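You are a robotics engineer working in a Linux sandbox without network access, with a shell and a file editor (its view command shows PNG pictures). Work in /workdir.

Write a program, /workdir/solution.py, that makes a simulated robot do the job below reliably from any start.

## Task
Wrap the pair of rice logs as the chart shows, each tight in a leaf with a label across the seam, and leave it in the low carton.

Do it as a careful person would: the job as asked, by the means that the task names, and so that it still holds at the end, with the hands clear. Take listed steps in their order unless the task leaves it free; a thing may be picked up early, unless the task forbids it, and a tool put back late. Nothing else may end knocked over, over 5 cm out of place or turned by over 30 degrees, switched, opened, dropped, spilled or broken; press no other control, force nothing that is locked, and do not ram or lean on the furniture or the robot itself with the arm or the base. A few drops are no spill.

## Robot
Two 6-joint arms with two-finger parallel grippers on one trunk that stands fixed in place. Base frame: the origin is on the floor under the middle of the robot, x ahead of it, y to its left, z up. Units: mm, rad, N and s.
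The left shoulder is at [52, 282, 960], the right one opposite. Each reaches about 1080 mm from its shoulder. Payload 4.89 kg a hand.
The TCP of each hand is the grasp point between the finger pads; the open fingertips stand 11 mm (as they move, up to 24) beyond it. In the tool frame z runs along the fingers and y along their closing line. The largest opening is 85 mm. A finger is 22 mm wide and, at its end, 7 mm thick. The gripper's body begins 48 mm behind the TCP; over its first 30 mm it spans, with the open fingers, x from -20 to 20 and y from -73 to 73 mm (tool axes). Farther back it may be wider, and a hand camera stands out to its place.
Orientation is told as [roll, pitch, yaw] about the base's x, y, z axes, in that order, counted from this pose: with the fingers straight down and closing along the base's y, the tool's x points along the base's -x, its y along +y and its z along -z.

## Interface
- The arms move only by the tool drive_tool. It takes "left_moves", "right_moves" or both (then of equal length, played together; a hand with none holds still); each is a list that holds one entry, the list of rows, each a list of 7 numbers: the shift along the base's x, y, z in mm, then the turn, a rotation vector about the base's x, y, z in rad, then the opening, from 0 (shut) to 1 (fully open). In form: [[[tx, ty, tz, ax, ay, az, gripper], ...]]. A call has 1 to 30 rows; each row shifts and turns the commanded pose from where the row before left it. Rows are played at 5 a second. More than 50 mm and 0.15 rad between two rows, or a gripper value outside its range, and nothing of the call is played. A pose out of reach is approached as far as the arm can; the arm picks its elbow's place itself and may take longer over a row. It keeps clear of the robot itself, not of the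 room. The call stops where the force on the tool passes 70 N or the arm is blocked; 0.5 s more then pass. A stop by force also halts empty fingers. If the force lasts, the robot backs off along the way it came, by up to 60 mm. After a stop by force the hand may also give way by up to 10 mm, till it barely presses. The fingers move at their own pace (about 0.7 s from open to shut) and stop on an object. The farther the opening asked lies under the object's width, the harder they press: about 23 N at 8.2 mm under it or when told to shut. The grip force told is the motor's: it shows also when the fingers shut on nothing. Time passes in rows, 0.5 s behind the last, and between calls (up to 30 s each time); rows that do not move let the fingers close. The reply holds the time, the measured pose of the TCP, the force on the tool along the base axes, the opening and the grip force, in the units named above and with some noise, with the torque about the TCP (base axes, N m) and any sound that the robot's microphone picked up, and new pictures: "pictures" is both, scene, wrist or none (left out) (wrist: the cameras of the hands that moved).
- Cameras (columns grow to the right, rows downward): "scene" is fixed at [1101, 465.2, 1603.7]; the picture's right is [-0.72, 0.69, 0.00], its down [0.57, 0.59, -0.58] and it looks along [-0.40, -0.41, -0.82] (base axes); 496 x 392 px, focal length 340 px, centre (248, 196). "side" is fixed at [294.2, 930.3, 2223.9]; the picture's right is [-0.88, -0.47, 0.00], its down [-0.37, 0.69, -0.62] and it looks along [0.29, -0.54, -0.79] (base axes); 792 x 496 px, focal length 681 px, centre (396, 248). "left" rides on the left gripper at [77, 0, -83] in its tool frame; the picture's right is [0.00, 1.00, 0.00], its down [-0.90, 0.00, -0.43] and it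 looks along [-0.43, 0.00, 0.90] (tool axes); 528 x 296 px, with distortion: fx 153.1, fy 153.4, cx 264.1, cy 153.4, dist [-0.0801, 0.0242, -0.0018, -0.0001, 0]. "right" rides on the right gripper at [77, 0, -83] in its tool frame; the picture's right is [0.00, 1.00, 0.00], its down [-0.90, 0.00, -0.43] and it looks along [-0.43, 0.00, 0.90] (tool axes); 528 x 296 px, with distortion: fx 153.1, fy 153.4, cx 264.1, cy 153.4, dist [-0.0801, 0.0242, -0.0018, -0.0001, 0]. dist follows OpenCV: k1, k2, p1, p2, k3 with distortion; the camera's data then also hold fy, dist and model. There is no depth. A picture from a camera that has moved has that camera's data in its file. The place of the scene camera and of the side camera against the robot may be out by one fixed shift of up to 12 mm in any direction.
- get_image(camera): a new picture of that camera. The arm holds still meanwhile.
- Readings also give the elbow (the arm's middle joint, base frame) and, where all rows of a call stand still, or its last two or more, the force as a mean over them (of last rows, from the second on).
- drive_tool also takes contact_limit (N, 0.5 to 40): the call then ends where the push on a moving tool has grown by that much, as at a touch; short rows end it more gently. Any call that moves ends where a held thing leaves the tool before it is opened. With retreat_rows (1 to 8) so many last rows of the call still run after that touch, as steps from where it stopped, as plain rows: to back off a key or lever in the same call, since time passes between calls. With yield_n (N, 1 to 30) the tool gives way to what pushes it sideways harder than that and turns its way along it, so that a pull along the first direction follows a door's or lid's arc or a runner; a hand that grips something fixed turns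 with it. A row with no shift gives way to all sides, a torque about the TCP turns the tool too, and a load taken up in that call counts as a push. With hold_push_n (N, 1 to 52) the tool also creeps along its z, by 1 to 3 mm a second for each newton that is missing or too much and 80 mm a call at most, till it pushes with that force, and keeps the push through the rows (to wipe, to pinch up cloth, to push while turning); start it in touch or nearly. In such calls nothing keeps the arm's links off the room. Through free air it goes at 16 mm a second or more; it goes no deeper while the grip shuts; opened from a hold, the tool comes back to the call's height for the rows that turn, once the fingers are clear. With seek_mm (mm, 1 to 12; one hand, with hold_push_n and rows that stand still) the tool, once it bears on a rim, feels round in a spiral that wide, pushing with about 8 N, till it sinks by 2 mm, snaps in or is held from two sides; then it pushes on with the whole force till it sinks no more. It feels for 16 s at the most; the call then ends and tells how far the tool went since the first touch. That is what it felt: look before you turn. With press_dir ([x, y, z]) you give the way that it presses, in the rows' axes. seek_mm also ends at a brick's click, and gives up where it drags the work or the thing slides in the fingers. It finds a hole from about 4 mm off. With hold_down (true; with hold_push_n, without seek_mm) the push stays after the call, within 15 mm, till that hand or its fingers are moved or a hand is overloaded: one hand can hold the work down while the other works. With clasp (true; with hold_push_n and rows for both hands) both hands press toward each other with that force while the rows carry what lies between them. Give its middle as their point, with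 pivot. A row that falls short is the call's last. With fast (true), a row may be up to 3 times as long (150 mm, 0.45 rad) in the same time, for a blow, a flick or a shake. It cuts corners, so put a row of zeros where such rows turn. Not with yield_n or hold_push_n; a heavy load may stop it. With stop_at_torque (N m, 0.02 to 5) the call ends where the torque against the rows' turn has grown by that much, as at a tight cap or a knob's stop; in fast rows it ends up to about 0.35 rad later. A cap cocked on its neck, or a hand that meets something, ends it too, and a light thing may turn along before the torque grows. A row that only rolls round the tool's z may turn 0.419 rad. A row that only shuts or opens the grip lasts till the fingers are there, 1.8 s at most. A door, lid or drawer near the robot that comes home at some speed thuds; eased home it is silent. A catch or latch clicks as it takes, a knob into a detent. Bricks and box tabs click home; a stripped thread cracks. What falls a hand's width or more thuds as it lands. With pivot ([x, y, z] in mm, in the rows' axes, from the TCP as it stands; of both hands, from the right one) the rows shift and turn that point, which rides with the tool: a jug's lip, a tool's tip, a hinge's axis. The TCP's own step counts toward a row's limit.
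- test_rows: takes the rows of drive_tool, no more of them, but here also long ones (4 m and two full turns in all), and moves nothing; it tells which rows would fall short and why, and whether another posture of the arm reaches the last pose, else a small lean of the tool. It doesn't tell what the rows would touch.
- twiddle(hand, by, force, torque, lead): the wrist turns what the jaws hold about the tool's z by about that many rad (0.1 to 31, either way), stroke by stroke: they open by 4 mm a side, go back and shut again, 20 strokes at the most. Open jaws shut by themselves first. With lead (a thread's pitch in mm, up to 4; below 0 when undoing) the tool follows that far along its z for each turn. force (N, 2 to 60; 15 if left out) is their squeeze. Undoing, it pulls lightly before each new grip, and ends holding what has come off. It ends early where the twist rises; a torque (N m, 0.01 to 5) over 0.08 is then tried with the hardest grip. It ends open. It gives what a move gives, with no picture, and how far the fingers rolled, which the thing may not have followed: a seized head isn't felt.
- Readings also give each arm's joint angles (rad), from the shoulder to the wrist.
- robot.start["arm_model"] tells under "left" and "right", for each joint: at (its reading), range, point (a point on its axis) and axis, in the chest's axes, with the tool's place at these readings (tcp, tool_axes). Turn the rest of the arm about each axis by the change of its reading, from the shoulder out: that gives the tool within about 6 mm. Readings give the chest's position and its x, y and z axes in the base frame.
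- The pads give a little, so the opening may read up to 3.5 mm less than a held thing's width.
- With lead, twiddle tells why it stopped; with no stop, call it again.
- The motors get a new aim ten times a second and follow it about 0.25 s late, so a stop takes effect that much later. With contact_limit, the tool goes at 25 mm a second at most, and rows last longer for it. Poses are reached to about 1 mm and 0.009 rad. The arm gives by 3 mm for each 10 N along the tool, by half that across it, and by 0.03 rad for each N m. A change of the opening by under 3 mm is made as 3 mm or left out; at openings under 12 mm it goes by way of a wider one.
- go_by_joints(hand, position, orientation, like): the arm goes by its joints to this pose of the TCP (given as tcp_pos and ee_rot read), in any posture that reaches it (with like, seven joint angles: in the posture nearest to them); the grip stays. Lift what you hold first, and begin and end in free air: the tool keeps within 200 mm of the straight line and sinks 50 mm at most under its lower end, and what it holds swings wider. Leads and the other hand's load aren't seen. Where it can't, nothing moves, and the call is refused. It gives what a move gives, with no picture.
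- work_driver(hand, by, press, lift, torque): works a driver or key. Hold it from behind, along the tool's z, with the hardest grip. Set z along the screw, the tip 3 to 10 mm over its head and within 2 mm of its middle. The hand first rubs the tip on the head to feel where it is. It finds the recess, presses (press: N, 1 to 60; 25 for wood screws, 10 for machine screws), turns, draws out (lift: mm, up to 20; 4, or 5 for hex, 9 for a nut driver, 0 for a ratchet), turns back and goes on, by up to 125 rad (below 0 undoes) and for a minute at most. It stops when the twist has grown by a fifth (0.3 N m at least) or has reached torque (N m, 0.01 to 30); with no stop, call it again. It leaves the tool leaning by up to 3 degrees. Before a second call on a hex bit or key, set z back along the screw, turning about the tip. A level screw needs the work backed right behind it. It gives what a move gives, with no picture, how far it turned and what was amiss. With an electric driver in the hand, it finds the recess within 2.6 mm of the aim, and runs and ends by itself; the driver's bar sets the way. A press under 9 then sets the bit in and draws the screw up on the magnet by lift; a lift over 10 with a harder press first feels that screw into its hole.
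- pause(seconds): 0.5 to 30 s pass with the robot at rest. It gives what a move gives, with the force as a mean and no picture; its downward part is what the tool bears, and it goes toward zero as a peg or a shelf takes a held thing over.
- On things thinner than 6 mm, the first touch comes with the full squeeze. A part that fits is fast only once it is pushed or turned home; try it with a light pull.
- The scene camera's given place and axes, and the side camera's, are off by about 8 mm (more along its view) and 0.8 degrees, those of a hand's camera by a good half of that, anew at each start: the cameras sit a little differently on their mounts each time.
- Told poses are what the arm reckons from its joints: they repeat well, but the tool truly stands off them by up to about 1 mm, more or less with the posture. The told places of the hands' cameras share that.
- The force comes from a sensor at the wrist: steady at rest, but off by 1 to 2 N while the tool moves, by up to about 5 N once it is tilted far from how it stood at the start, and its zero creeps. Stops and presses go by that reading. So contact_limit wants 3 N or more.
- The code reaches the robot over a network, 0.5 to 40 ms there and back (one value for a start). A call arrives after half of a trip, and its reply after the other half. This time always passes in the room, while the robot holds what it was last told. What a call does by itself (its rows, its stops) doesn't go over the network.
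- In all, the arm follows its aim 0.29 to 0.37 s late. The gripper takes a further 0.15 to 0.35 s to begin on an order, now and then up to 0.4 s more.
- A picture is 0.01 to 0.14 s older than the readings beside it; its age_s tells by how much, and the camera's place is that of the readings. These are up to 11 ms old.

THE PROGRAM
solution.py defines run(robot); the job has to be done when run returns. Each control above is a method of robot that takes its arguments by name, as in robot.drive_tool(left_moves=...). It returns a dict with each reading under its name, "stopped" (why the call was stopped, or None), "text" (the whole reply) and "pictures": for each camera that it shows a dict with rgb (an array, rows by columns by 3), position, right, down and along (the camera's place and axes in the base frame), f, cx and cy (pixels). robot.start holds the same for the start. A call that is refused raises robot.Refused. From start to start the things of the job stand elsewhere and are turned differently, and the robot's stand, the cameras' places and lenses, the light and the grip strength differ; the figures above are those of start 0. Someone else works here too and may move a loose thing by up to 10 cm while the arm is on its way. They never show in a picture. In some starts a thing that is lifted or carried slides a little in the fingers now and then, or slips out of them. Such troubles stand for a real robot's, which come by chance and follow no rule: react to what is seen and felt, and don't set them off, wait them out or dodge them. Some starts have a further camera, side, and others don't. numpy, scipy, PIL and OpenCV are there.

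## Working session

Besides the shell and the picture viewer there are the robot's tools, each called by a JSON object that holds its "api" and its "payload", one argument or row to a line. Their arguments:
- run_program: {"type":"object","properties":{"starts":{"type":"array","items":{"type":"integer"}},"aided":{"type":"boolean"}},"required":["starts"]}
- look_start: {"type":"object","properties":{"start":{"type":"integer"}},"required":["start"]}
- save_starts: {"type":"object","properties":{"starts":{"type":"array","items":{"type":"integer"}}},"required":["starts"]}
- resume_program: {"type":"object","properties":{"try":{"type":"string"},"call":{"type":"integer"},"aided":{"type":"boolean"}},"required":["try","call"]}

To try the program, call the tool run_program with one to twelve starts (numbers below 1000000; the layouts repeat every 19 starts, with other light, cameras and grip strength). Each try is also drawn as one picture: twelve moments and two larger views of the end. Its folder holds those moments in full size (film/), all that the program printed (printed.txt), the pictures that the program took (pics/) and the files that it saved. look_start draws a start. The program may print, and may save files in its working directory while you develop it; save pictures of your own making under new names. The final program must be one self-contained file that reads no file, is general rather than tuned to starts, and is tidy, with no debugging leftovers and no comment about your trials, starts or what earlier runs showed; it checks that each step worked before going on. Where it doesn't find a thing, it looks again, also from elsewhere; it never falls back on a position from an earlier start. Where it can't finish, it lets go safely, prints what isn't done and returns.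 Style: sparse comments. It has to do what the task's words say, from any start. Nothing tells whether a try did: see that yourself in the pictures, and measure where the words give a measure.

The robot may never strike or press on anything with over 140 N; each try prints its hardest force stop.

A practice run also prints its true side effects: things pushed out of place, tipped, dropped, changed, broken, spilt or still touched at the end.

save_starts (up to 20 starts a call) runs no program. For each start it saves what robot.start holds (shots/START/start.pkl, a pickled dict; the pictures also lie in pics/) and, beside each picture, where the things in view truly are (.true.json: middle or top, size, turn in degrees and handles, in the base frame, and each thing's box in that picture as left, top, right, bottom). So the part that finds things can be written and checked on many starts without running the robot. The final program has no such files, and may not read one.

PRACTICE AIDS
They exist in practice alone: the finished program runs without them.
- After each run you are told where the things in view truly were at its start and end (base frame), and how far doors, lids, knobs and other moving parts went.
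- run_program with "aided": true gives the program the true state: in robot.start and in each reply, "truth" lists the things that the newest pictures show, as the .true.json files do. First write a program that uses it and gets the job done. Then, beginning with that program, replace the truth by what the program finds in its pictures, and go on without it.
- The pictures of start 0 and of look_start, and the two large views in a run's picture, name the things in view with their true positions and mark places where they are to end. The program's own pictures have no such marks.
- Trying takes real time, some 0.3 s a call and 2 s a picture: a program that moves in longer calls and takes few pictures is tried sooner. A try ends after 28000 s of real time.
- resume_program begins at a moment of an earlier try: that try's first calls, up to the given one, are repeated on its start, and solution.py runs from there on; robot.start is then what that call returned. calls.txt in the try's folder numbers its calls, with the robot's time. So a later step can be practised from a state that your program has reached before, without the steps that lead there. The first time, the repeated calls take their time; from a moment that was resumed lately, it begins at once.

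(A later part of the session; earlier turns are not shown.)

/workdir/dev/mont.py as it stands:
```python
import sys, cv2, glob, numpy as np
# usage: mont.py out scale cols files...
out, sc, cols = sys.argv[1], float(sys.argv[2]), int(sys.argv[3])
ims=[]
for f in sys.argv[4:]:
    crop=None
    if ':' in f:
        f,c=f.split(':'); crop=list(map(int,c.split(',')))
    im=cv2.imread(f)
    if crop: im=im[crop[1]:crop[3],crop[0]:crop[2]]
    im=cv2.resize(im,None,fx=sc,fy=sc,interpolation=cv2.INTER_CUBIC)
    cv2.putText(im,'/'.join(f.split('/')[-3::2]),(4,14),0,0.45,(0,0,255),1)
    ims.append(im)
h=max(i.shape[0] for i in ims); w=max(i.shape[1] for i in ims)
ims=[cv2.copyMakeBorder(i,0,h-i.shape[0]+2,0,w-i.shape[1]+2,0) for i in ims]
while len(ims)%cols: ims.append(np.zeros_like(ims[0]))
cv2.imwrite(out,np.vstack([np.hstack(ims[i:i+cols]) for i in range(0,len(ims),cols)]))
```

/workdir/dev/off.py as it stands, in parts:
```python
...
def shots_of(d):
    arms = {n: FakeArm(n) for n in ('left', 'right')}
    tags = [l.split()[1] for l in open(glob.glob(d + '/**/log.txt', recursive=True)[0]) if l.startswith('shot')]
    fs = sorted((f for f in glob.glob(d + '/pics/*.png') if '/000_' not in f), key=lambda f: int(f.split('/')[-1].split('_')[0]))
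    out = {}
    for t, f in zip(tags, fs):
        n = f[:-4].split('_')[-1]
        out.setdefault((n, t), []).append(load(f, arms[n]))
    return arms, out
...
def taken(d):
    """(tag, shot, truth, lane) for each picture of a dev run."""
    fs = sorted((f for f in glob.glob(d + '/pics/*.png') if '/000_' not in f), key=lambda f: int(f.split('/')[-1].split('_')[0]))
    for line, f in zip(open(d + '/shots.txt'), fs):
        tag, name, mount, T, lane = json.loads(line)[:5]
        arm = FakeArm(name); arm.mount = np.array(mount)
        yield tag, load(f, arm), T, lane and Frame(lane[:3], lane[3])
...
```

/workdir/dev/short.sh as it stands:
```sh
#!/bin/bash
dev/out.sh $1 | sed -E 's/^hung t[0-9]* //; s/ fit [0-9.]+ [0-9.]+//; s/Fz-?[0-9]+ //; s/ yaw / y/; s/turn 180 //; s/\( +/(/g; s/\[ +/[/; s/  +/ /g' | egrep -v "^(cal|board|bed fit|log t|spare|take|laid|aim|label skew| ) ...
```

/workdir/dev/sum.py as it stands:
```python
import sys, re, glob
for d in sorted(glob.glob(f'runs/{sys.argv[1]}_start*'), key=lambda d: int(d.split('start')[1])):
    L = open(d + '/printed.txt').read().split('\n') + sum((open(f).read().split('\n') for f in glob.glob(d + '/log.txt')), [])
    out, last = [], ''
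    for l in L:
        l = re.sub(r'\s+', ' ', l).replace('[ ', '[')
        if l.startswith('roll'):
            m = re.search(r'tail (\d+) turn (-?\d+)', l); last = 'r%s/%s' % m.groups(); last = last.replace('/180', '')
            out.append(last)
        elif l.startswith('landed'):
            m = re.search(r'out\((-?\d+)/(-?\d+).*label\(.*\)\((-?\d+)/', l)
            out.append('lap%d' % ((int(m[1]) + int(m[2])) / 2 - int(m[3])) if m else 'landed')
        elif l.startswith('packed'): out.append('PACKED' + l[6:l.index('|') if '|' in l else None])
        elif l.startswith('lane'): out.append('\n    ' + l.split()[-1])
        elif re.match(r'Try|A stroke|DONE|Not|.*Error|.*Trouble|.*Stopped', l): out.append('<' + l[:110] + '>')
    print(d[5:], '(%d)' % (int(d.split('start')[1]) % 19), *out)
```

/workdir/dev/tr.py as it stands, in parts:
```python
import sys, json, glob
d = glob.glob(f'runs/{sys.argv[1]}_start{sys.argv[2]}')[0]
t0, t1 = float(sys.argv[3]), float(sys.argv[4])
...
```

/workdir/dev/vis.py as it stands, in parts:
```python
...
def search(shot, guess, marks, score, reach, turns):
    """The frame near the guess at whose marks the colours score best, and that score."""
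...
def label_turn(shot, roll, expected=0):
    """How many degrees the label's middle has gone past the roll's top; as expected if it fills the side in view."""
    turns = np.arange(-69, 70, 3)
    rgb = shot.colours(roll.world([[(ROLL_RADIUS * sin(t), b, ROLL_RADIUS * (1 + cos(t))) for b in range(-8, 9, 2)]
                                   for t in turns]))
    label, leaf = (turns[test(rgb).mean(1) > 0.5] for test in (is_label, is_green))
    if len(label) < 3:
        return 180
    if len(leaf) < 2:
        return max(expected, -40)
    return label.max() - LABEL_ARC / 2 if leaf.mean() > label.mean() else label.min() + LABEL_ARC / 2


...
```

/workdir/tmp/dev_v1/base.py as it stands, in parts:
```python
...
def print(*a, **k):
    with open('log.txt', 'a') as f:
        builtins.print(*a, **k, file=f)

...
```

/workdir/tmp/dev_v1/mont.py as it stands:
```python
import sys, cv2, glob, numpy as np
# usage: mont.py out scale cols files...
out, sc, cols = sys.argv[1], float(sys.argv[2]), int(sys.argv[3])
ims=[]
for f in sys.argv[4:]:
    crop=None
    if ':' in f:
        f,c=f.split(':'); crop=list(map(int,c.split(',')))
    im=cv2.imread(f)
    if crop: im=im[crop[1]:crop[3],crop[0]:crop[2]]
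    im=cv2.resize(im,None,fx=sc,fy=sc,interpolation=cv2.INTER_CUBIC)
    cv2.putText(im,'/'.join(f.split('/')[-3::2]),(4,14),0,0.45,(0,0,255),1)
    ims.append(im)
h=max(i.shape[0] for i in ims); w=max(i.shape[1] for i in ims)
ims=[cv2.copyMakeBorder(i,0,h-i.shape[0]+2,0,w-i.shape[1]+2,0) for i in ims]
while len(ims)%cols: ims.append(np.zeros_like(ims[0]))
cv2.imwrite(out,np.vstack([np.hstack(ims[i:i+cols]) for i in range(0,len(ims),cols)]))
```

{"api": "run_program", "payload": {
  "starts": [304,305,306,307,308,309,310,311,312,313],
  "aided": true
}}

```text
start 304: the program ran to its end; ended at 479 s after 286 calls; force stops 0; side effects: none; picture: runs/032_start304/film.png
truly, at the start (base frame, mm): low carton top [732.0, -216.0, 744.0], turned -65.0 degrees; long banana leaf middle [794.0, 118.0, 765.0], its own corners [[879.0, 146.0, 765.0], [714.0, 159.0, 765.0], [709.0, 89.0, 765.0], [874.0, 77.0, 765.0]], 100% lying open; long banana leaf middle [785.0, -2.0, 765.0], its own corners [[870.0, 27.0, 765.0], [705.0, 39.0, 765.0], [700.0, -30.0, 765.0], [865.0, -43.0, 765.0]], 100% lying open; sticky rice log middle [785.0, 368.0, 760.0], turned 2.0 degrees; sticky rice log middle [855.0, 371.0, 760.0], turned 2.0 degrees; sticky label middle [892.0, -253.0, 834.0], its own corners [[871.0, -263.0, 858.0], [896.0, -276.0, 858.0], [913.0, -243.0, 809.0], [888.0, -230.0, 809.0]], 73% lying open; sticky label middle [941.0, -277.0, 834.0], its own corners [[920.0, -288.0, 858.0], [945.0, -300.0, 858.0], [961.0, -267.0, 809.0], [936.0, -254.0, 809.0]], 70% lying open; low carton middle [732.0, -216.0, 760.0], turned -65.0 degrees
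truly, at the end (base frame, mm): low carton top [732.0, -216.0, 744.0], turned -65.0 degrees; long banana leaf middle [744.0, -245.0, 762.0], its own corners [[779.0, -229.0, 782.0], [774.0, -233.0, 745.0], [712.0, -265.0, 745.0], [715.0, -257.0, 782.0]], 27% lying open; long banana leaf middle [722.0, -194.0, 764.0], its own corners [[754.0, -171.0, 783.0], [755.0, -189.0, 748.0], [692.0, -220.0, 751.0], [690.0, -199.0, 781.0]], 27% lying open; sticky rice log middle [742.0, -241.0, 761.0], turned -65.0 degrees; sticky rice log middle [718.0, -192.0, 761.0], turned -65.0 degrees; sticky label middle [742.0, -243.0, 772.0], its own corners [[747.0, -218.0, 764.0], [722.0, -231.0, 762.0], [736.0, -265.0, 758.0], [761.0, -252.0, 757.0]], 71% lying open; sticky label middle [719.0, -189.0, 772.0], its own corners [[726.0, -169.0, 756.0], [701.0, -181.0, 755.0], [714.0, -214.0, 767.0], [739.0, -202.0, 765.0]], 68% lying open; small blue tray middle [820.0, 371.0, 745.0], turned -88.0 degrees; low carton middle [732.0, -216.0, 760.0], turned -65.0 degrees

start 305: the program ran to its end; ended at 412 s after 251 calls; force stops 0; side effects: none; picture: runs/032_start305/film.png
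truly, at the start (base frame, mm): low carton top [727.0, -326.0, 744.0], turned -90.0 degrees; long banana leaf middle [846.0, -6.0, 765.0], its own corners [[932.0, 20.0, 765.0], [768.0, 38.0, 765.0], [760.0, -32.0, 765.0], [924.0, -50.0, 765.0]], 100% lying open; long banana leaf middle [833.0, -125.0, 765.0], its own corners [[919.0, -100.0, 765.0], [755.0, -82.0, 765.0], [747.0, -151.0, 765.0], [911.0, -169.0, 765.0]], 100% lying open; sticky rice log middle [768.0, 198.0, 760.0], turned -8.0 degrees; sticky rice log middle [837.0, 188.0, 760.0], turned -8.0 degrees; sticky label middle [908.0, -401.0, 834.0], its own corners [[887.0, -412.0, 858.0], [913.0, -424.0, 858.0], [928.0, -390.0, 809.0], [903.0, -378.0, 809.0]], 70% lying open; sticky label middle [957.0, -423.0, 834.0], its own corners [[936.0, -435.0, 858.0], [961.0, -447.0, 858.0], [977.0, -413.0, 809.0], [952.0, -401.0, 809.0]], 69% lying open; low carton middle [727.0, -326.0, 760.0], turned -90.0 degrees; small blue tray middle [803.0, 193.0, 745.0], turned -98.0 degrees; label holder middle [961.0, -350.0, 791.0], turned -25.0 degrees
truly, at the end (base frame, mm): low carton top [727.0, -326.0, 744.0], turned -90.0 degrees; long banana leaf middle [727.0, -355.0, 763.0], its own corners [[766.0, -353.0, 782.0], [760.0, -360.0, 746.0], [690.0, -362.0, 747.0], [696.0, -351.0, 782.0]], 26% lying open; long banana leaf middle [871.0, 55.0, 762.0], its own corners [[867.0, -33.0, 765.0], [933.0, 104.0, 748.0], [871.0, 136.0, 752.0], [804.0, -3.0, 765.0]], 99% lying open; sticky rice log middle [727.0, -351.0, 762.0], turned -90.0 degrees; sticky rice log middle [855.0, 29.0, 782.0], turned -115.0 degrees; sticky label middle [727.0, -351.0, 772.0], its own corners [[742.0, -332.0, 760.0], [714.0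, -333.0, 759.0], [712.0, -370.0, 762.0], [740.0, -370.0, 761.0]], 67% lying open; sticky label middle [957.0, -423.0, 834.0], its own corners [[936.0, -435.0, 858.0], [961.0, -447.0, 858.0], [977.0, -413.0, 809.0], [952.0, -401.0, 809.0]], 69% lying open; small blue tray middle [803.0, 193.0, 745.0], turned -98.0 degrees; wrapping board middle [867.0, -69.0, 752.0], turned -96.0 degrees; low carton middle [727.0, -326.0, 760.0], turned -90.0 degrees; wrapping chart middle [1187.0, -59.0, 873.0], turned -94.0 degrees; label holder middle [961.0, -350.0, 791.0], turned -25.0 degrees

start 306: the program ran to its end; ended at 507 s after 293 calls; force stops 0; side effects: none; picture: runs/032_start306/film.png
truly, at the start (base frame, mm): low carton top [735.0, -309.0, 744.0], turned -106.0 degrees; long banana leaf middle [815.0, 48.0, 765.0], its own corners [[898.0, 83.0, 765.0], [733.0, 82.0, 765.0], [733.0, 13.0, 765.0], [898.0, 13.0, 765.0]], 100% lying open; long banana leaf middle [816.0, -72.0, 765.0], its own corners [[898.0, -37.0, 765.0], [733.0, -37.0, 765.0], [733.0, -107.0, 765.0], [898.0, -107.0, 765.0]], 100% lying open; sticky rice log middle [812.0, 266.0, 760.0], turned -18.0 degrees; sticky rice log middle [878.0, 244.0, 760.0], turned -18.0 degrees; sticky label middle [990.0, -290.0, 834.0], its own corners [[974.0, -307.0, 858.0], [1002.0, -309.0, 858.0], [1005.0, -272.0, 809.0], [977.0, -270.0, 809.0]], 71% lying open; sticky label middle [1044.0, -293.0, 834.0], its own corners [[1028.0, -311.0, 858.0], [1056.0, -313.0, 858.0], [1059.0, -276.0, 809.0], [1031.0, -274.0, 809.0]], 71% lying open; low carton middle [735.0, -309.0, 760.0], turned -106.0 degrees; small blue tray middle [845.0, 255.0, 745.0], turned -108.0 degrees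; label holder middle [1021.0, -223.0, 791.0], turned -4.0 degrees; wrapping board middle [843.0, -12.0, 752.0], turned -90.0 degrees
truly, at the end (base frame, mm): low carton top [735.0, -309.0, 744.0], turned -106.0 degrees; long banana leaf middle [726.0, -338.0, 763.0], its own corners [[764.0, -348.0, 782.0], [754.0, -353.0, 746.0], [687.0, -336.0, 747.0], [698.0, -324.0, 781.0]], 27% lying open; long banana leaf middle [742.0, -285.0, 765.0], its own corners [[782.0, -281.0, 777.0], [769.0, -309.0, 758.0], [702.0, -290.0, 758.0], [716.0, -259.0, 775.0]], 26% lying open; sticky rice log middle [728.0, -334.0, 761.0], turned -106.0 degrees; sticky rice log middle [744.0, -283.0, 761.0], turned 51.0 degrees; sticky label middle [727.0, -335.0, 772.0], its own corners [[746.0, -320.0, 762.0], [719.0, -312.0, 761.0], [708.0, -348.0, 759.0], [735.0, -356.0, 759.0]], 72% lying open; sticky label middle [742.0, -281.0, 772.0], its own corners [[761.0, -270.0, 757.0], [734.0, -262.0, 756.0], [723.0, -296.0, 764.0], [750.0, -304.0, 764.0]], 69% lying open; low carton middle [735.0, -309.0, 760.0], turned -106.0 degrees; small blue tray middle [845.0, 256.0, 745.0], turned -108.0 degrees

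start 307: the program ran to its end; ended at 467 s after 279 calls; force stops 0; side effects: none; picture: runs/032_start307/film.png
truly, at the start (base frame, mm): low carton top [723.0, -159.0, 744.0], turned -96.0 degrees; long banana leaf middle [810.0, 235.0, 765.0], its own corners [[897.0, 252.0, 765.0], [736.0, 286.0, 765.0], [722.0, 218.0, 765.0], [883.0, 184.0, 765.0]], 100% lying open; long banana leaf middle [785.0, 118.0, 765.0], its own corners [[873.0, 135.0, 765.0], [711.0, 169.0, 765.0], [697.0, 100.0, 765.0], [858.0, 66.0, 765.0]], 100% lying open; sticky rice log middle [831.0, 481.0, 760.0], turned -24.0 degrees; sticky rice log middle [895.0, 453.0, 760.0], turned -24.0 degrees; sticky label middle [938.0, -150.0, 834.0], its own corners [[922.0, -167.0, 858.0], [950.0, -170.0, 858.0], [954.0, -133.0, 809.0], [926.0, -130.0, 809.0]], 69% lying open; sticky label middle [992.0, -156.0, 834.0], its own corners [[976.0, -173.0, 858.0], [1003.0, -176.0, 858.0], [1008.0, -139.0, 809.0], [980.0, -136.0, 809.0]], 69% lying open; low carton middle [723.0, -159.0, 760.0], turned -96.0 degrees; small blue tray middle [863.0, 467.0, 745.0], turned -114.0 degrees; wrapping board middle [824.0, 171.0, 752.0], turned -102.0 degrees
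truly, at the end (base frame, mm): low carton top [723.0, -159.0, 744.0], turned -96.0 degrees; long banana leaf middle [720.0, -188.0, 764.0], its own corners [[759.0, -186.0, 782.0], [752.0, -202.0, 748.0], [682.0, -195.0, 749.0], [689.0, -177.0, 781.0]], 26% lying open; long banana leaf middle [725.0, -135.0, 763.0], its own corners [[763.0, -135.0, 783.0], [755.0, -144.0, 746.0], [686.0, -140.0, 749.0], [694.0, -126.0, 783.0]], 26% lying open; sticky rice log middle [722.0, -185.0, 761.0], turned -96.0 degrees; sticky rice log middle [728.0, -131.0, 761.0], turned -94.0 degrees; sticky label middle [720.0, -183.0, 772.0], its own corners [[736.0, -169.0, 756.0], [708.0, -166.0, 755.0], [703.0, -201.0, 766.0], [731.0, -204.0, 765.0]], 68% lying open; sticky label middle [724.0, -128.0, 772.0], its own corners [[740.0, -114.0, 755.0], [712.0, -112.0, 755.0], [708.0, -146.0, 769.0], [735.0, -150.0, 767.0]], 69% lying open; small blue tray middle [863.0, 467.0, 745.0], turned -114.0 degrees; low carton middle [723.0, -159.0, 760.0], turned -96.0 degrees; wrapping board middle [824.0, 171.0, 752.0], turned -102.0 degrees

start 308: the program ran to its end; ended at 553 s after 341 calls; force stops 0; side effects: none; picture: runs/032_start308/film.png
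truly, at the start (base frame, mm): low carton top [740.0, -290.0, 744.0], turned -78.0 degrees; long banana leaf middle [806.0, 43.0, 765.0], its own corners [[893.0, 64.0, 765.0], [730.0, 91.0, 765.0], [719.0, 22.0, 765.0], [882.0, -5.0, 765.0]], 100% lying open; long banana leaf middle [786.0, -76.0, 765.0], its own corners [[873.0, -55.0, 765.0], [711.0, -27.0, 765.0], [699.0, -96.0, 765.0], [862.0, -124.0, 765.0]], 100% lying open; sticky rice log middle [825.0, 235.0, 760.0], turned 5.0 degrees; sticky rice log middle [895.0, 241.0, 760.0], turned 5.0 degrees; sticky label middle [939.0, -347.0, 834.0], its own corners [[924.0, -365.0, 858.0], [952.0, -367.0, 858.0], [955.0, -330.0, 809.0], [927.0, -328.0, 809.0]], 70% lying open; sticky label middle [993.0, -351.0, 834.0], its own corners [[978.0, -369.0, 858.0], [1006.0, -371.0, 858.0], [1009.0, -334.0, 809.0], [981.0, -332.0, 809.0]], 70% lying open; small blue tray middle [860.0, 238.0, 745.0], turned -85.0 degrees; low carton middle [740.0, -290.0, 760.0], turned -78.0 degrees; wrapping board middle [823.0, -21.0, 752.0], turned -100.0 degrees
truly, at the end (base frame, mm): low carton top [740.0, -290.0, 744.0], turned -78.0 degrees; long banana leaf middle [747.0, -320.0, 762.0], its own corners [[787.0, -313.0, 781.0], [777.0, -315.0, 745.0], [710.0, -335.0, 745.0], [718.0, -325.0, 781.0]], 28% lying open; long banana leaf middle [735.0, -268.0, 761.0], its own corners [[773.0, -264.0, 779.0], [768.0, -258.0, 745.0], [701.0, -271.0, 745.0], [704.0, -278.0, 779.0]], 26% lying open; sticky rice log middle [748.0, -315.0, 761.0], turned -76.0 degrees; sticky rice log middle [738.0, -263.0, 762.0], turned -78.0 degrees; sticky label middle [745.0, -315.0, 772.0], its own corners [[755.0, -293.0, 760.0], [728.0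, -300.0, 758.0], [734.0, -338.0, 762.0], [761.0, -331.0, 761.0]], 72% lying open; sticky label middle [733.0, -263.0, 772.0], its own corners [[744.0, -243.0, 758.0], [717.0, -250.0, 757.0], [723.0, -285.0, 764.0], [751.0, -279.0, 763.0]], 69% lying open; low carton middle [740.0, -290.0, 760.0], turned -78.0 degrees; small blue tray middle [859.0, 241.0, 745.0], turned -85.0 degrees

start 309: the program ran to its end; ended at 627 s after 373 calls; force stops 0; side effects: none; picture: runs/032_start309/film.png
truly, at the start (base frame, mm): low carton top [744.0, -313.0, 744.0], turned -70.0 degrees; long banana leaf middle [830.0, 77.0, 765.0], its own corners [[914.0, 106.0, 765.0], [750.0, 118.0, 765.0], [745.0, 48.0, 765.0], [909.0, 36.0, 765.0]], 100% lying open; long banana leaf middle [821.0, -43.0, 765.0], its own corners [[906.0, -14.0, 765.0], [741.0, -2.0, 765.0], [736.0, -72.0, 765.0], [901.0, -84.0, 765.0]], 100% lying open; sticky rice log middle [801.0, 337.0, 760.0], turned -34.0 degrees; sticky rice log middle [859.0, 298.0, 760.0], turned -34.0 degrees; sticky label middle [889.0, -353.0, 834.0], its own corners [[870.0, -367.0, 858.0], [896.0, -376.0, 858.0], [908.0, -340.0, 809.0], [882.0, -331.0, 809.0]], 71% lying open; sticky label middle [940.0, -370.0, 834.0], its own corners [[921.0, -384.0, 858.0], [947.0, -393.0, 858.0], [959.0, -358.0, 809.0], [933.0, -349.0, 809.0]], 71% lying open; low carton middle [744.0, -313.0, 760.0], turned -70.0 degrees
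truly, at the end (base frame, mm): low carton top [744.0, -313.0, 744.0], turned -70.0 degrees; long banana leaf middle [755.0, -342.0, 763.0], its own corners [[790.0, -327.0, 783.0], [787.0, -337.0, 746.0], [722.0, -364.0, 747.0], [724.0, -350.0, 782.0]], 27% lying open; long banana leaf middle [728.0, -286.0, 765.0], its own corners [[760.0, -262.0, 777.0], [763.0, -290.0, 754.0], [696.0, -311.0, 756.0], [693.0, -280.0, 777.0]], 26% lying open; sticky rice log middle [753.0, -338.0, 761.0], turned -70.0 degrees; sticky rice log middle [728.0, -284.0, 761.0], turned -71.0 degrees; sticky label middle [750.0, -337.0, 772.0], its own corners [[758.0, -317.0, 756.0], [732.0, -328.0, 755.0], [744.0, -362.0, 766.0], [770.0, -352.0, 765.0]], 71% lying open; sticky label middle [724.0, -277.0, 768.0], its own corners [[737.0, -270.0, 745.0], [710.0, -278.0, 745.0], [717.0, -300.0, 776.0], [743.0, -293.0, 775.0]], 58% lying open; low carton middle [744.0, -313.0, 760.0], turned -70.0 degrees; small blue tray middle [830.0, 318.0, 745.0], turned -124.0 degrees; label holder middle [936.0, -297.0, 791.0], turned -19.0 degrees

start 310: the program ran to its end; ended at 526 s after 307 calls; force stops 0; side effects: none; picture: runs/032_start310/film.png
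truly, at the start (base frame, mm): low carton top [799.0, -318.0, 744.0], turned -72.0 degrees; long banana leaf middle [813.0, 70.0, 765.0], its own corners [[899.0, 96.0, 765.0], [735.0, 114.0, 765.0], [727.0, 45.0, 765.0], [891.0, 26.0, 765.0]], 100% lying open; long banana leaf middle [800.0, -49.0, 765.0], its own corners [[886.0, -23.0, 765.0], [722.0, -5.0, 765.0], [714.0, -75.0, 765.0], [878.0, -93.0, 765.0]], 100% lying open; sticky rice log middle [735.0, 303.0, 760.0], turned 10.0 degrees; sticky rice log middle [804.0, 315.0, 760.0], turned 10.0 degrees; sticky label middle [1008.0, -240.0, 834.0], its own corners [[987.0, -251.0, 858.0], [1012.0, -264.0, 858.0], [1029.0, -230.0, 809.0], [1003.0, -218.0, 809.0]], 72% lying open; sticky label middle [1057.0, -264.0, 834.0], its own corners [[1036.0, -275.0, 858.0], [1061.0, -287.0, 858.0], [1077.0, -254.0, 809.0], [1052.0, -241.0, 809.0]], 71% lying open; low carton middle [799.0, -318.0, 760.0], turned -72.0 degrees
truly, at the end (base frame, mm): low carton top [799.0, -318.0, 744.0], turned -72.0 degrees; long banana leaf middle [807.0, -348.0, 762.0], its own corners [[844.0, -336.0, 782.0], [838.0, -340.0, 745.0], [772.0, -364.0, 746.0], [777.0, -356.0, 782.0]], 27% lying open; long banana leaf middle [791.0, -296.0, 762.0], its own corners [[826.0, -285.0, 781.0], [824.0, -287.0, 745.0], [758.0, -310.0, 745.0], [760.0, -307.0, 783.0]], 26% lying open; sticky rice log middle [807.0, -344.0, 761.0], turned -73.0 degrees; sticky rice log middle [793.0, -291.0, 761.0], turned -72.0 degrees; sticky label middle [805.0, -345.0, 772.0], its own corners [[813.0, -322.0, 763.0], [787.0, -331.0, 762.0], [797.0, -367.0, 759.0], [823.0, -358.0, 758.0]], 71% lying open; sticky label middle [790.0, -291.0, 772.0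], its own corners [[797.0, -269.0, 760.0], [771.0, -279.0, 759.0], [782.0, -314.0, 762.0], [809.0, -305.0, 762.0]], 72% lying open; small blue tray middle [770.0, 310.0, 745.0], turned -80.0 degrees; low carton middle [799.0, -318.0, 760.0], turned -72.0 degrees

start 311: the program ran to its end; ended at 533 s after 306 calls; force stops 0; side effects: none; picture: runs/032_start311/film.png
truly, at the start (base frame, mm): low carton top [764.0, -216.0, 744.0], turned -103.0 degrees; long banana leaf middle [805.0, 192.0, 765.0], its own corners [[892.0, 216.0, 765.0], [728.0, 237.0, 765.0], [719.0, 168.0, 765.0], [883.0, 146.0, 765.0]], 100% lying open; long banana leaf middle [790.0, 73.0, 765.0], its own corners [[876.0, 97.0, 765.0], [713.0, 118.0, 765.0], [703.0, 49.0, 765.0], [867.0, 27.0, 765.0]], 100% lying open; sticky rice log middle [735.0, 381.0, 760.0], turned 18.0 degrees; sticky rice log middle [802.0, 402.0, 760.0], turned 18.0 degrees; sticky label middle [891.0, -197.0, 834.0], its own corners [[868.0, -202.0, 858.0], [888.0, -220.0, 858.0], [913.0, -193.0, 809.0], [893.0, -174.0, 809.0]], 71% lying open; sticky label middle [931.0, -233.0, 834.0], its own corners [[908.0, -238.0, 858.0], [928.0, -257.0, 858.0], [953.0, -229.0, 809.0], [933.0, -210.0, 809.0]], 73% lying open; small blue tray middle [769.0, 391.0, 745.0], turned -72.0 degrees; wrapping board middle [825.0, 129.0, 752.0], turned -97.0 degrees; low carton middle [764.0, -216.0, 760.0], turned -103.0 degrees
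truly, at the end (base frame, mm): low carton top [764.0, -216.0, 744.0], turned -103.0 degrees; long banana leaf middle [757.0, -246.0, 764.0], its own corners [[797.0, -250.0, 783.0], [784.0, -265.0, 750.0], [716.0, -250.0, 752.0], [730.0, -228.0, 781.0]], 27% lying open; long banana leaf middle [769.0, -194.0, 761.0], its own corners [[801.0, -214.0, 777.0], [803.0, -196.0, 745.0], [735.0, -182.0, 745.0], [733.0, -198.0, 779.0]], 26% lying open; sticky rice log middle [759.0, -243.0, 761.0], turned -102.0 degrees; sticky rice log middle [771.0, -190.0, 762.0], turned -103.0 degrees; sticky label middle [757.0, -239.0, 772.0], its own corners [[776.0, -229.0, 756.0], [749.0, -223.0, 753.0], [736.0, -256.0, 768.0], [763.0, -263.0, 767.0]], 68% lying open; sticky label middle [768.0, -195.0, 772.0], its own corners [[786.0, -176.0, 769.0], [759.0, -170.0, 769.0], [751.0, -203.0, 754.0], [779.0, -209.0, 753.0]], 69% lying open; small blue tray middle [768.0, 393.0, 745.0], turned -72.0 degrees; low carton middle [764.0, -216.0, 760.0], turned -103.0 degrees; wrapping board middle [825.0, 129.0, 752.0], turned -97.0 degrees

start 312: the program ran to its end; ended at 510 s after 293 calls; force stops 0; side effects: none; picture: runs/032_start312/film.png
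truly, at the start (base frame, mm): low carton top [773.0, -292.0, 744.0], turned -54.0 degrees; long banana leaf middle [814.0, 79.0, 765.0], its own corners [[902.0, 97.0, 765.0], [740.0, 129.0, 765.0], [727.0, 60.0, 765.0], [889.0, 29.0, 765.0]], 100% lying open; long banana leaf middle [792.0, -39.0, 765.0], its own corners [[879.0, -20.0, 765.0], [717.0, 11.0, 765.0], [704.0, -58.0, 765.0], [866.0, -89.0, 765.0]], 100% lying open; sticky rice log middle [793.0, 325.0, 760.0], turned -21.0 degrees; sticky rice log middle [858.0, 301.0, 760.0], turned -21.0 degrees; sticky label middle [1023.0, -250.0, 834.0], its own corners [[1001.0, -260.0, 858.0], [1026.0, -273.0, 858.0], [1044.0, -240.0, 809.0], [1019.0, -227.0, 809.0]], 71% lying open; sticky label middle [1070.0, -275.0, 834.0], its own corners [[1049.0, -285.0, 858.0], [1074.0, -298.0, 858.0], [1091.0, -265.0, 809.0], [1067.0, -252.0, 809.0]], 74% lying open; low carton middle [773.0, -292.0, 760.0], turned -54.0 degrees
truly, at the end (base frame, mm): low carton top [773.0, -292.0, 744.0], turned -54.0 degrees; long banana leaf middle [792.0, -316.0, 762.0], its own corners [[822.0, -293.0, 782.0], [819.0, -299.0, 745.0], [766.0, -344.0, 746.0], [766.0, -335.0, 783.0]], 27% lying open; long banana leaf middle [760.0, -273.0, 763.0], its own corners [[799.0, -261.0, 775.0], [792.0, -258.0, 748.0], [737.0, -302.0, 747.0], [742.0, -301.0, 773.0]], 27% lying open; sticky rice log middle [789.0, -313.0, 761.0], turned -53.0 degrees; sticky rice log middle [758.0, -269.0, 761.0], turned -53.0 degrees; sticky label middle [788.0, -312.0, 772.0], its own corners [[789.0, -289.0, 758.0], [767.0, -307.0, 757.0], [789.0, -337.0, 764.0], [811.0, -320.0, 763.0]], 72% lying open; sticky label middle [757.0, -271.0, 772.0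], its own corners [[757.0, -246.0, 764.0], [735.0, -264.0, 762.0], [757.0, -295.0, 759.0], [779.0, -277.0, 758.0]], 74% lying open; low carton middle [773.0, -292.0, 760.0], turned -54.0 degrees; small blue tray middle [825.0, 314.0, 745.0], turned -111.0 degrees

start 313: the program ran to its end; ended at 460 s after 277 calls; force stops 0; side effects: none; picture: runs/032_start313/film.png
truly, at the start (base frame, mm): low carton top [753.0, -65.0, 744.0], turned -101.0 degrees; long banana leaf middle [848.0, 261.0, 765.0], its own corners [[935.0, 280.0, 765.0], [773.0, 310.0, 765.0], [760.0, 242.0, 765.0], [922.0, 211.0, 765.0]], 100% lying open; long banana leaf middle [825.0, 143.0, 765.0], its own corners [[913.0, 162.0, 765.0], [751.0, 192.0, 765.0], [738.0, 124.0, 765.0], [900.0, 93.0, 765.0]], 100% lying open; sticky rice log middle [745.0, 469.0, 760.0], turned -14.0 degrees; sticky rice log middle [813.0, 452.0, 760.0], turned -14.0 degrees; sticky label middle [903.0, -121.0, 834.0], its own corners [[881.0, -130.0, 858.0], [906.0, -144.0, 858.0], [924.0, -112.0, 809.0], [900.0, -98.0, 809.0]], 71% lying open; sticky label middle [950.0, -148.0, 834.0], its own corners [[928.0, -157.0, 858.0], [952.0, -171.0, 858.0], [971.0, -139.0, 809.0], [947.0, -125.0, 809.0]], 71% lying open; low carton middle [753.0, -65.0, 760.0], turned -101.0 degrees; small blue tray middle [779.0, 460.0, 745.0], turned -104.0 degrees; wrapping board middle [864.0, 197.0, 752.0], turned -101.0 degrees
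truly, at the end (base frame, mm): low carton top [753.0, -65.0, 744.0], turned -101.0 degrees; long banana leaf middle [747.0, -93.0, 765.0], its own corners [[785.0, -87.0, 782.0], [777.0, -114.0, 756.0], [709.0, -100.0, 756.0], [717.0, -73.0, 779.0]], 25% lying open; long banana leaf middle [758.0, -43.0, 761.0], its own corners [[791.0, -66.0, 758.0], [789.0, -52.0, 746.0], [720.0, -42.0, 746.0], [729.0, -59.0, 766.0]], 28% lying open; sticky rice log middle [748.0, -91.0, 761.0], turned -101.0 degrees; sticky rice log middle [759.0, -37.0, 761.0], turned -101.0 degrees; sticky label middle [748.0, -87.0, 772.0], its own corners [[765.0, -76.0, 756.0], [737.0, -71.0, 755.0], [730.0, -105.0, 768.0], [757.0, -111.0, 767.0]], 68% lying open; sticky label middle [758.0, -39.0, 771.0], its own corners [[776.0, -22.0, 764.0], [749.0, -16.0, 763.0], [740.0, -54.0, 758.0], [767.0, -59.0, 756.0]], 73% lying open; small blue tray middle [779.0, 461.0, 745.0], turned -104.0 degrees; wrapping board middle [864.0, 197.0, 752.0], turned -101.0 degrees
```

```bash
cd /workdir; python3 dev/sum.py 032
```

```text
032_start304 (0) 
    left r37 r22 r22 lap30 r21 r19 r19/-156 r18/-105 r20/0 r19/0 PACKED [-0.8 -1.7 0. ] 0  
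    left r39 r22 r22 lap30 r21 r19 r19 r18/-102 r20/-51 r19/0 PACKED [-2.2 0.9 0. ] 0  <DONE>
032_start305 (1) 
    right r42 r23 r23 lap31 r22 r17 r17 r17/-114 r19/-45 r18/0 PACKED [-3. 0.1 0. ] 0  
    right <Trying again: the leaf has come open> r90 <Trying again: the leaf has come open> r90 <Trying again: the leaf has come open> r90 <Trying again: the leaf has come open> r90 <Trying again: the leaf has come open> r90 <Trying again: the leaf has come open> < raise Trouble('too many tries')> <<run_path>.Trouble: too many tries>
032_start306 (2) 
    left r37 r22 r22 lap33 r19 r18 r18 r17/-108 r18/0 r18/0 PACKED [-0.6 -0.3 0. ] 0  
    right r42 r28 r28 lap42 r27 r18 r19 r18/-117 r18/-63 r19/0 PACKED [2.3 1.6 0. ] 0  <DONE>
032_start307 (3) 
    left r36 r22 r22 lap30 r22 r18 r17 r17/-111 r18/-63 r18/0 PACKED [-1. -0. 0.] 0  
    left r36 r22 r22 lap25 r20 r17 r19 r17/-123 r18/-69 r17/0 PACKED [-0.2 0.1 0. ] 0  <DONE>
032_start308 (4) <Trying again: stopped in row 1 (left hand): the held thing left the tool; the commanded pose is now the measur> <Trying again: the left hand missed its grip> <Trying again: the left hand missed its grip> <Trying again: the left hand missed its grip> 
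    left r36 r22 r21 lap26 r22 r17 r17 r19/-108 r19/-60 r18/0 PACKED [-1.5 -0.4 0. ] 0  
    right r48 r31 r17 r18 lap21 r17 r18 r17 r18/-108 r16/-60 r18/0 PACKED [0.1 -0.1 0. ] 0  <DONE>
032_start309 (5) 
    left r37 r20 r20 lap26 r20 r18 r19 r17/-120 <A stroke failed: stopped in row 7 (left hand): the held thing left the tool; the commanded pose is now the mea> r18/-63 r19/0 PACKED [0.1 0.7 0. ] 0  
    right r37 r21 r21 lap27 r20 r18 r18 r18/-105 r18/-45 <A stroke failed: stopped in row 1 (left hand): the held thing left the tool; the commanded pose is now the mea> r19/0 PACKED [-5. -0.4 0. ] -60.0  <Trying again: the label is not up> r12/147 <Trying again: stopped in row 7 (right hand): the force on the tool changed by as much as was asked; the comman> r12/144 <Trying again: stopped in row 7 (right hand): the force on the tool changed by as much as was asked; the comman> r12/144 <Trying again: stopped in row 7 (right hand): the force on the tool changed by as much as was asked; the comman> r12/144 <Trying again: stopped in row 7 (right hand): the force on the tool changed by as much as was asked; the comman> r12/144 <Trying again: stopped in row 8 (right hand): the force on the tool changed by as much as was asked; the comman> < raise Trouble('too many tries')> <<run_path>.Trouble: too many tries>
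032_start310 (6) 
    left r39 r21 r19 lap30 r19 r19 r18 r16/-105 <A stroke failed: stopped in row 4 (left hand): the held thing left the tool; the commanded pose is now the mea> r16/-105 <A stroke failed: stopped in row 3 (left hand): the held thing left the tool; the commanded pose is now the mea> r17/-105 r18/-45 r18/0 PACKED [-1.1 -1.5 0. ] 0  
    right r34 r18 r19 lap25 r18 r18 r17 r17/-111 r17/-60 r18/0 PACKED [-1.3 -0.8 0. ] 0  <DONE>
032_start311 (7) 
    left r36 r20 r21 lap30 r22 r18 r17 r16/-123 r19/-57 r17/0 PACKED [1.1 0.2 0. ] 0  
    left r35 r22 r22 lap25 r20 r18 r19 r17 r18/-90 <A stroke failed: stopped in row 1 (left hand): the held thing left the tool; the commanded pose is now the mea> r20/-87 r18/0 r18/0 PACKED [1. -0. 0.] 0  <DONE>
032_start312 (8) 
    left r34 r18 r19 lap25 r18 r18 r18 r18/-108 r17/-63 r18/0 PACKED [-0. 0.4 0. ] 0  
    left r44 r24 r26 r26 lap15 r17 r20 r18/-141 <A stroke failed: stopped in row 7 (left hand): the held thing left the tool; the commanded pose is now the mea> r19/-96 r17/-42 r19/0 PACKED [-3. 0.1 0. ] 0  <DONE>
032_start313 (9) 
    left r42 r27 r27 lap36 r26 r17 r19 r17/-117 r19/-45 <A stroke failed: stopped in row 8 (left hand): the force on the tool changed by as much as was asked; the comm> r90/0 PACKED [0.1 0.7 0. ] 0  
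    left r43 r28 r28 lap-2 r17 r18 r20 r17/-102 r17/0 r18/0 PACKED [-2.7 -0.1 0. ] 0  <DONE>
```

```bash
cd /workdir; f() { sed -E 's/^hung t[0-9]* //; s/ fit [0-9.]+ [0-9.]+//; s/Fz-?[0-9]+ //; s/ yaw / y/; s/turn 180 //; s/\( +/(/g; s/\[ +/[/; s/  +/ /g' $1 | egrep -v "^(cal|board|bed fit|log t|spare|take|laid|aim|label skew| )" | cut -c1-175; }; f runs/032_start305/log.txt | tail -22 | head -10; echo; f runs/032_start313/log.txt | tail -15 | head -13; echo;  f runs/032_start312/log.txt | tail -14 | head -6
```

```text
w36.4 g12 | in(-4/0 h0 b-3) out(22/22 h0 b2) top 51 log(-1 -2 h30) box 46
drawn t338 w35.6 g10 | in(-15/-14 h0 b-2) out(22/21 h0 b2) top 38 log(-20 -1 h18) box 44
Trying again: the leaf has come open
trouble | in(-130/-133 h-15 b4) out(22/21 h0 b2) top 3 log(-29 -1 h17) box 33
roll [-94.3 15.9] y-82.1 tail 90 | in(-130/-133 h-15 b4) out(22/21 h0 b2) top 3 log(-29 -1 h17) box 33
Trying again: the leaf has come open
trouble | in(-130/-133 h-15 b4) out(22/21 h0 b2) top 3 log(-29 -1 h17) box 33
roll [-92.6 13.4] y-85.4 tail 90 | in(-130/-133 h-15 b4) out(22/21 h0 b2) top 3 log(-29 -1 h17) box 33
Trying again: the leaf has come open
trouble | in(-130/-133 h-15 b4) out(22/21 h0 b2) top 3 log(-29 -1 h17) box 33

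w35.5 g13 | in(-5/-2 h2 b-0) out(25/26 h0 b5) top 53 log(-1 0 h30) box 47
drawn t308 w35.5 g12 | in(-22/-22 h1 b-0) out(23/24 h0 b3) top 42 log(-21 1 h18) box 44
roll [-17.6 0.6] y-1.0 tail 43 | in(-22/-21 h1 b-0) out(23/24 h0 b3) top 37 log(-16 0 h17) box 47
roll [-46.4 -1. ] y-1.0 tail 28 | in(-64/-65 h8 b-1) out(-21/-19 h0 b3) top 36 log(-48 0 h17) box 33
roll [-46.4 -1.1] y-0.8 tail 28 | in(-64/-65 h8 b-1) out(-21/-19 h0 b3) top 36 log(-48 0 h17) box 33 label(44/43 h11 b-1)(-17/-17 h0 b-1)
landed t360 w36.8 g15 | in(-26/-27 h10 b-1) out(-14/-24 h0 b5) top 39 log(-12 0 h20) box 36 label(44/43 h11 b-1)(-17/-17 h0 b-0)
roll [-8.1 -0.8] y-1.5 tail 17 | in(-24/-25 h10 b-1) out(-14/-24 h1 b4) top 37 log(-9 0 h18) box 35 label(45/44 h10 b-1)(-16/-17 h0 b-1)
roll [9.9 -0.2] y-1.4 tail 18 | in(-5/-7 h26 b-0) out(-12/-18 h12 b6) top 35 log(10 0 h17) box 47 label(45/46 h0 b1)(-12/-11 h12 b1)
roll [23.7 1.9] y2.2 tail 20 | in(18/22 h36 b1) out(1/2 h25 b7) top 37 log(25 2 h18) box 35 label(44/45 h0 b3)(8/6 h29 b1)
roll [32.8 -1.1] y-1.3 tail 17 turn -102 | in(46/43 h32 b-1) out(29/21 h40 b7) top 43 log(33 1 h18) box 47 label(35/35 h0 b2)(30/31 h40 b-0)
roll [33.4 1.1] y-2.0 tail 17 turn 0 | in(52/49 h18 b-1) out(50/39 h38 b7) top 39 log(32 2 h17) box 34 label(21/20 h4 b3)(45/49 h32 b1)
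roll [38. 0.2] y-3.4 tail 18 turn 0 | in(46/46 h2 b-1) out(61/61 h18 b6) top 36 log(36 1 h17) box 47 label(17/15 h20 b2)(56/56 h13 b-1)
carry left 0

roll [2.2 0.1] y-1.9 tail 24 | in(-16/-18 h10 b-0) out(25/27 h0 b3) top 36 log(2 -0 h18) box 33
roll [-45.1 -0.8] y-0.9 tail 26 | in(-63/-65 h9 b-1) out(-21/-20 h0 b3) top 36 log(-47 -0 h17) box 33
roll [-45.2 -0.6] y-1.0 tail 26 | in(-63/-65 h9 b-1) out(-21/-20 h0 b3) top 36 log(-47 -0 h17) box 33 label(44/44 h13 b-1)(-15/-15 h0 b-2)
landed t398 w36.7 g11 | in(-25/-23 h8 b-3) out(-1/3 h0 b2) top 36 log(-9 -1 h18) box 36 label(44/44 h13 b-1)(-14/-16 h0 b-3)
roll [-6.9 -0.9] y1.3 tail 17 | in(-25/-23 h8 b-3) out(-1/2 h0 b2) top 36 log(-8 -2 h18) box 36 label(46/47 h2 b-1)(-14/-16 h0 b-3)
roll [14.2 1.2] y-0.3 tail 20 | in(-0/-1 h28 b-1) out(-1/2 h4 b3) top 37 log(16 0 h18) box 47 label(45/47 h2 b1)(-4/-5 h16 b-2)
```

```bash
cd /workdir; cat > dev/folds.py <<'E'
import sys, re, glob
for n in sys.argv[1:]:
  for d in sorted(glob.glob(f'runs/{n}_start*'), key=lambda d: int(d.split('start')[1])):
    rows = []; cur = None
    for l in open(d + '/log.txt'):
        l = re.sub(r'\s+', ' ', l).replace('[ ', '[')
        m = re.search(r'in\((-?\d+)/(-?\d+) h(-?\d+).*?out\((-?\d+)/(-?\d+).*?top (\d+) log\((-?\d+) (-?\d+) h(\d+)\) box (\d+)', l)
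        if l.startswith('bed ['): bed = re.search(r'\[(.*?) ', l)[1]
        if l.startswith('lane'): cur = [d[-3:], l.split()[-1][0], 's%.0f' % (float(bed) + 82.5)]; rows.append(cur); k = 0
        elif m and cur and k < 6:
            v = list(map(int, m.groups())); i = (v[0] + v[1]) / 2 - v[6]; k += 1
            w = re.search(r'w(\S+) g(\d+)', l)
            if k == 2: cur.append('fold in%.0f out%.0f top%d x%d w%s g%s' % (i, (v[3] + v[4]) / 2 - v[6], v[5], v[6], *w.groups()))
            if k == 3: cur.append('| air in%.0f,%.0f' % (i, v[2] - v[8]))
            if k == 4: cur.append('| 56 in%.0f top%d' % (i, v[5] - v[8]))
            if k == 5: cur.append('| drawn in%.0f top%d box%d' % (i, v[5], v[9]))
            if k == 6: cur.append('| free in%.0f out%.0f' % (i, (v[3] + v[4]) / 2 - v[6]))
    for r in rows: print(*r)
E
python3 dev/folds.py 032
```

```text
304 l s111 fold in30 out55 top35 x0 w34.8 g7 | air in21,-21 | 56 in-7 top21 | drawn in-6 top39 box45 | free in-10 out36
304 l s109 fold in29 out56 top35 x0 w34.8 g8 | air in20,-21 | 56 in-6 top20 | drawn in-4 top39 box45 | free in-10 out38
305 r s112 fold in26 out53 top39 x0 w34.7 g9 | air in20,-19 | 56 in-6 top21 | drawn in-4 top40 box46 | free in-6 out41
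305 r s112 fold in33 out54 top35 x0 w35.3 g8 | air in23,-23 | 56 in-1 top21 | drawn in6 top38 box44 | free in-102 out50
306 l s112 fold in30 out53 top36 x0 w34.8 g8 | air in20,-22 | 56 in-8 top22 | drawn in-6 top40 box45 | free in-10 out34
306 r s112 fold in18 out53 top41 x1 w34.8 g8 | air in18,-15 | 56 in-2 top25 | drawn in-1 top43 box46 | free in-5 out39
307 l s111 fold in32 out56 top35 x0 w34.8 g7 | air in22,-24 | 56 in-8 top21 | drawn in-7 top38 box45 | free in-11 out36
307 l s111 fold in31 out55 top35 x0 w34.8 g6 | air in20,-22 | 56 in-8 top21 | drawn in-6 top39 box45 | free in-10 out35
308 l s110 fold in30 out56 top35 x0 w34.8 g12 | air in20,-22 | 56 in-8 top21 | drawn in-6 top39 box45 | free in-11 out36
308 r s109 fold in18 out58 top40 x-1 w34.8 g11 | air in19,-14 | 56 in-4 top21 | drawn in0 top39 box47 | free in-1 out47
309 l s110 fold in29 out55 top35 x1 w34.8 g4 | air in20,-22 | 56 in-7 top21 | drawn in-6 top39 box45 | free in-11 out36
309 r s111 fold in30 out55 top35 x1 w34.8 g4 | air in20,-22 | 56 in-8 top20 | drawn in-6 top38 box45 | free in-10 out38
310 l s111 fold in30 out56 top35 x0 w34.6 g4 | air in20,-22 | 56 in-8 top21 | drawn in-5 top38 box45 | free in-11 out36
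310 r s112 fold in34 out53 top35 x1 w35.3 g7 | air in23,-23 | 56 in-9 top20 | drawn in-8 top38 box45 | free in-12 out32
311 l s110 fold in30 out56 top35 x0 w34.7 g8 | air in20,-21 | 56 in-6 top20 | drawn in-4 top39 box45 | free in-10 out32
311 l s111 fold in33 out54 top35 x1 w35.2 g7 | air in22,-23 | 56 in-10 top20 | drawn in-6 top38 box45 | free in-12 out34
312 l s112 fold in34 out53 top35 x0 w35.3 g7 | air in22,-24 | 56 in-10 top21 | drawn in-8 top38 box45 | free in-12 out33
312 l s111 fold in25 out54 top37 x0 w34.7 g5 | air in18,-18 | 56 in-2 top23 | drawn in-0 top40 box45 | free in-6 out42
313 l s111 fold in20 out55 top39 x0 w34.7 g11 | air in19,-16 | 56 in-1 top23 | drawn in0 top42 box44 | free in-5 out40
313 l s110 fold in24 out56 top37 x0 w34.7 g9 | air in19,-17 | 56 in-2 top23 | drawn in-1 top42 box44 | free in-6 out40
```

```bash
cd /workdir; python3 - <<'E'
import re, glob, json, numpy as np
for d in sorted(glob.glob('runs/032_start*')):
    L = [re.sub(r'\s+', ' ', l) for l in open(d + '/log.txt')]
    T = [json.loads(l) for l in open(d + '/trace.txt')]
    F = [t for t in T if t[1][0] == 'fold']
    k = 0
    for i, l in enumerate(L):
        if l.startswith('fold'):
            f = F[5 * k: 5 * k + 5]; k += 1
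            print(d[-3:], L[i - 3][:28], L[i - 2].split()[-1][0], re.search(r'in\(.*?\)', L[i - 1])[0], re.search(r'top \d+ log\(.*?\)', L[i - 1])[0], '->', re.search(r'in\(.*?\)', l)[0], re.search(r'top \d+', l)[0], 'err', f[3][4], f[4][4], 'F', f[4][6])
E
```

```text
304 spare [(10, 'left'), (-24, ' l in(34/37 h24 b2) top 40 log(0 -0 h17) -> in(30/31 h1 b1) top 35 err [0.1, -0.2, -0.0] [0.2, 0.2, 0.5] F [-0.2, 0.1, -0.4]
304 spare [(10, 'left'), (10, 'r l in(39/41 h24 b1) top 37 log(0 -2 h17) -> in(29/29 h1 b1) top 35 err [0.1, -1.0, -0.4] [0.6, -1.0, -0.5] F [-1.1, 0.0, 0.6]
305 lane [-32. 68.] -115 right  0 in(28/29 h26 b-1) top 44 log(0 -1 h17) -> in(25/26 h1 b-1) top 39 err [0.2, -0.7, -0.2] [0.1, -0.8, 0.2] F [0.1, -0.1, 0.0]
305 lane [-32. 68.] -115 right  0 in(34/35 h22 b1) top 40 log(0 -1 h17) -> in(33/33 h1 b0) top 35 err [0.4, 0.0, -0.2] [0.1, -0.2, -0.1] F [-0.2, -0.3, 0.2]
306 spare [(10, 'left'), (-5, 'r l in(37/40 h24 b3) top 39 log(-0 -0 h17) -> in(29/30 h1 b2) top 36 err [0.1, 0.6, 0.2] [0.1, -0.3, -0.3] F [-0.1, 0.0, -0.7]
306 lane [-20. 36.] -115 right  0 in(21/22 h26 b-1) top 47 log(-0 -2 h17) -> in(18/19 h2 b-1) top 41 err [-0.1, -0.1, 0.4] [0.2, -0.1, 0.2] F [-0.1, 0.0, -0.1]
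307 spare [(10, 'left'), (-106,  l in(39/40 h24 b0) top 38 log(0 -0 h17) -> in(32/32 h1 b0) top 35 err [0.0, -0.3, -0.1] [0.5, 0.0, 0.5] F [-0.1, 0.0, 0.1]
307 spare [(10, 'left'), (-48, ' l in(35/36 h22 b0) top 39 log(-0 1 h17) -> in(31/31 h1 b-0) top 35 err [-0.3, -0.3, -0.2] [0.2, 0.2, 0.9] F [-0.4, -0.1, -0.1]
308 spare [(10, 'left'), (7, 'ri l in(39/40 h23 b-1) top 38 log(-1 -1 h17) -> in(30/30 h1 b-2) top 35 err [0.5, 0.2, -0.1] [-0.0, 0.2, -0.1] F [-0.1, 0.0, 0.1]
308 lane [-32. 44.] -109 right  0 in(20/23 h28 b3) top 46 log(1 2 h17) -> in(17/18 h4 b2) top 40 err [-0.4, 0.3, 0.3] [-1.2, 0.4, -0.0] F [-1.0, 0.3, -0.2]
309 spare [(10, 'left'), (-31, ' l in(42/44 h24 b1) top 37 log(1 -0 h17) -> in(30/30 h1 b-0) top 35 err [0.8, -0.2, 0.2] [0.3, -0.0, 0.1] F [-0.3, -0.1, -0.2]
309 lane [-24. 12.] -112 right  0 in(36/37 h22 b1) top 39 log(0 0 h17) -> in(31/30 h1 b1) top 35 err [0.8, 0.1, -0.2] [0.4, 0.6, -0.3] F [0.0, 0.4, -0.1]
310 spare [(10, 'left'), (-13, ' l in(39/41 h24 b0) top 38 log(0 0 h17) -> in(29/30 h1 b-0) top 35 err [0.1, -0.4, -0.0] [0.1, -0.9, -0.4] F [-0.2, -0.6, 0.1]
310 lane [-24. 12.] -112 right  0 in(33/35 h22 b1) top 41 log(-0 2 h17) -> in(34/35 h1 b2) top 35 err [0.6, 0.1, 0.3] [1.1, 0.3, 0.7] F [-0.2, -0.2, -0.3]
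311 spare [(10, 'left'), (-77, ' l in(39/41 h24 b0) top 38 log(0 0 h17) -> in(30/30 h1 b-0) top 35 err [0.3, -0.3, 0.1] [0.2, 0.0, 0.2] F [-0.3, -0.3, -1.5]
311 spare [(10, 'left'), (-20, ' l in(35/36 h22 b1) top 40 log(1 0 h17) -> in(34/34 h1 b0) top 35 err [0.3, -0.2, 0.2] [0.6, -0.6, 0.4] F [0.2, 0.1, -0.9]
312 spare [(10, 'left'), (-18, ' l in(35/36 h22 b1) top 40 log(-0 1 h17) -> in(34/34 h1 b-0) top 35 err [0.4, 0.5, -0.6] [0.3, -0.2, -0.6] F [0.0, 0.3, -0.7]
312 spare [(10, 'left'), (10, 'r l in(32/34 h21 b2) top 41 log(-1 0 h17) -> in(25/25 h1 b1) top 37 err [-0.5, -0.2, -0.5] [-0.1, -0.5, -0.0] F [0.0, -0.1, -0.5]
313 spare [(10, 'left'), (-152,  l in(24/27 h27 b2) top 45 log(1 1 h17) -> in(19/22 h1 b1) top 39 err [-0.4, 0.2, 0.4] [-0.3, -0.6, 0.5] F [-0.4, 0.3, 0.5]
313 spare [(10, 'left'), (-94, ' l in(26/28 h27 b2) top 44 log(1 -0 h17) -> in(23/24 h1 b2) top 37 err [0.7, -0.1, -0.0] [0.0, -0.7, 0.7] F [0.0, 0.4, 0.1]
```

```bash
cd /workdir; cat > dev/pick.py <<'E'
import sys, glob, json
# usage: pick.py RUN START tag  -> lists picture files with that tag and time
d = f'runs/{sys.argv[1]}_start{sys.argv[2]}'
fs = sorted((f for f in glob.glob(d + '/pics/*.png') if '/000_' not in f), key=lambda f: int(f.split('/')[-1].split('_')[0]))
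print(' '.join('%s@%.0f:%s' % (json.loads(l)[0].replace(' ', '_')[:6], json.loads(l)[5], f.split('/')[-1][:-4].replace('_left', 'l').replace('_right', 'r')) for l, f in zip(open(d + '/shots.txt'), fs) if len(sys.argv) < 4 or float(sys.argv[3]) <= json.loads(l)[5] <= float(sys.argv[4])))
E
python3 dev/pick.py 032 313 60 115; python3 dev/pick.py 032 312 60 115;  python3 dev/pick.py 032 305 300 350
```

```text
leaf_w@64:051l dbg@78:059l dbg@82:063l dbg@90:067l dbg@95:070l dbg@99:073l roll@105:078l
leaf_w@69:051l dbg@84:059l dbg@89:063l dbg@97:067l dbg@102:070l dbg@106:073l roll@112:078l
leaf_w@300:211r dbg@313:218r dbg@318:221r dbg@328:226r dbg@333:228r dbg@338:232r roll@349:237l dbg@349:238l
```

```bash
cd /workdir; python3 dev/mont.py tmp/m.png 1.7 3 runs/032_start313/pics/{059,063}_left.png:150,70,380,260 runs/032_start305/pics/228_right.png:150,70,380,260 runs/032_start312/pics/{059,063,070}_left.png:150,70,380,260
```

```text
(no output)
```

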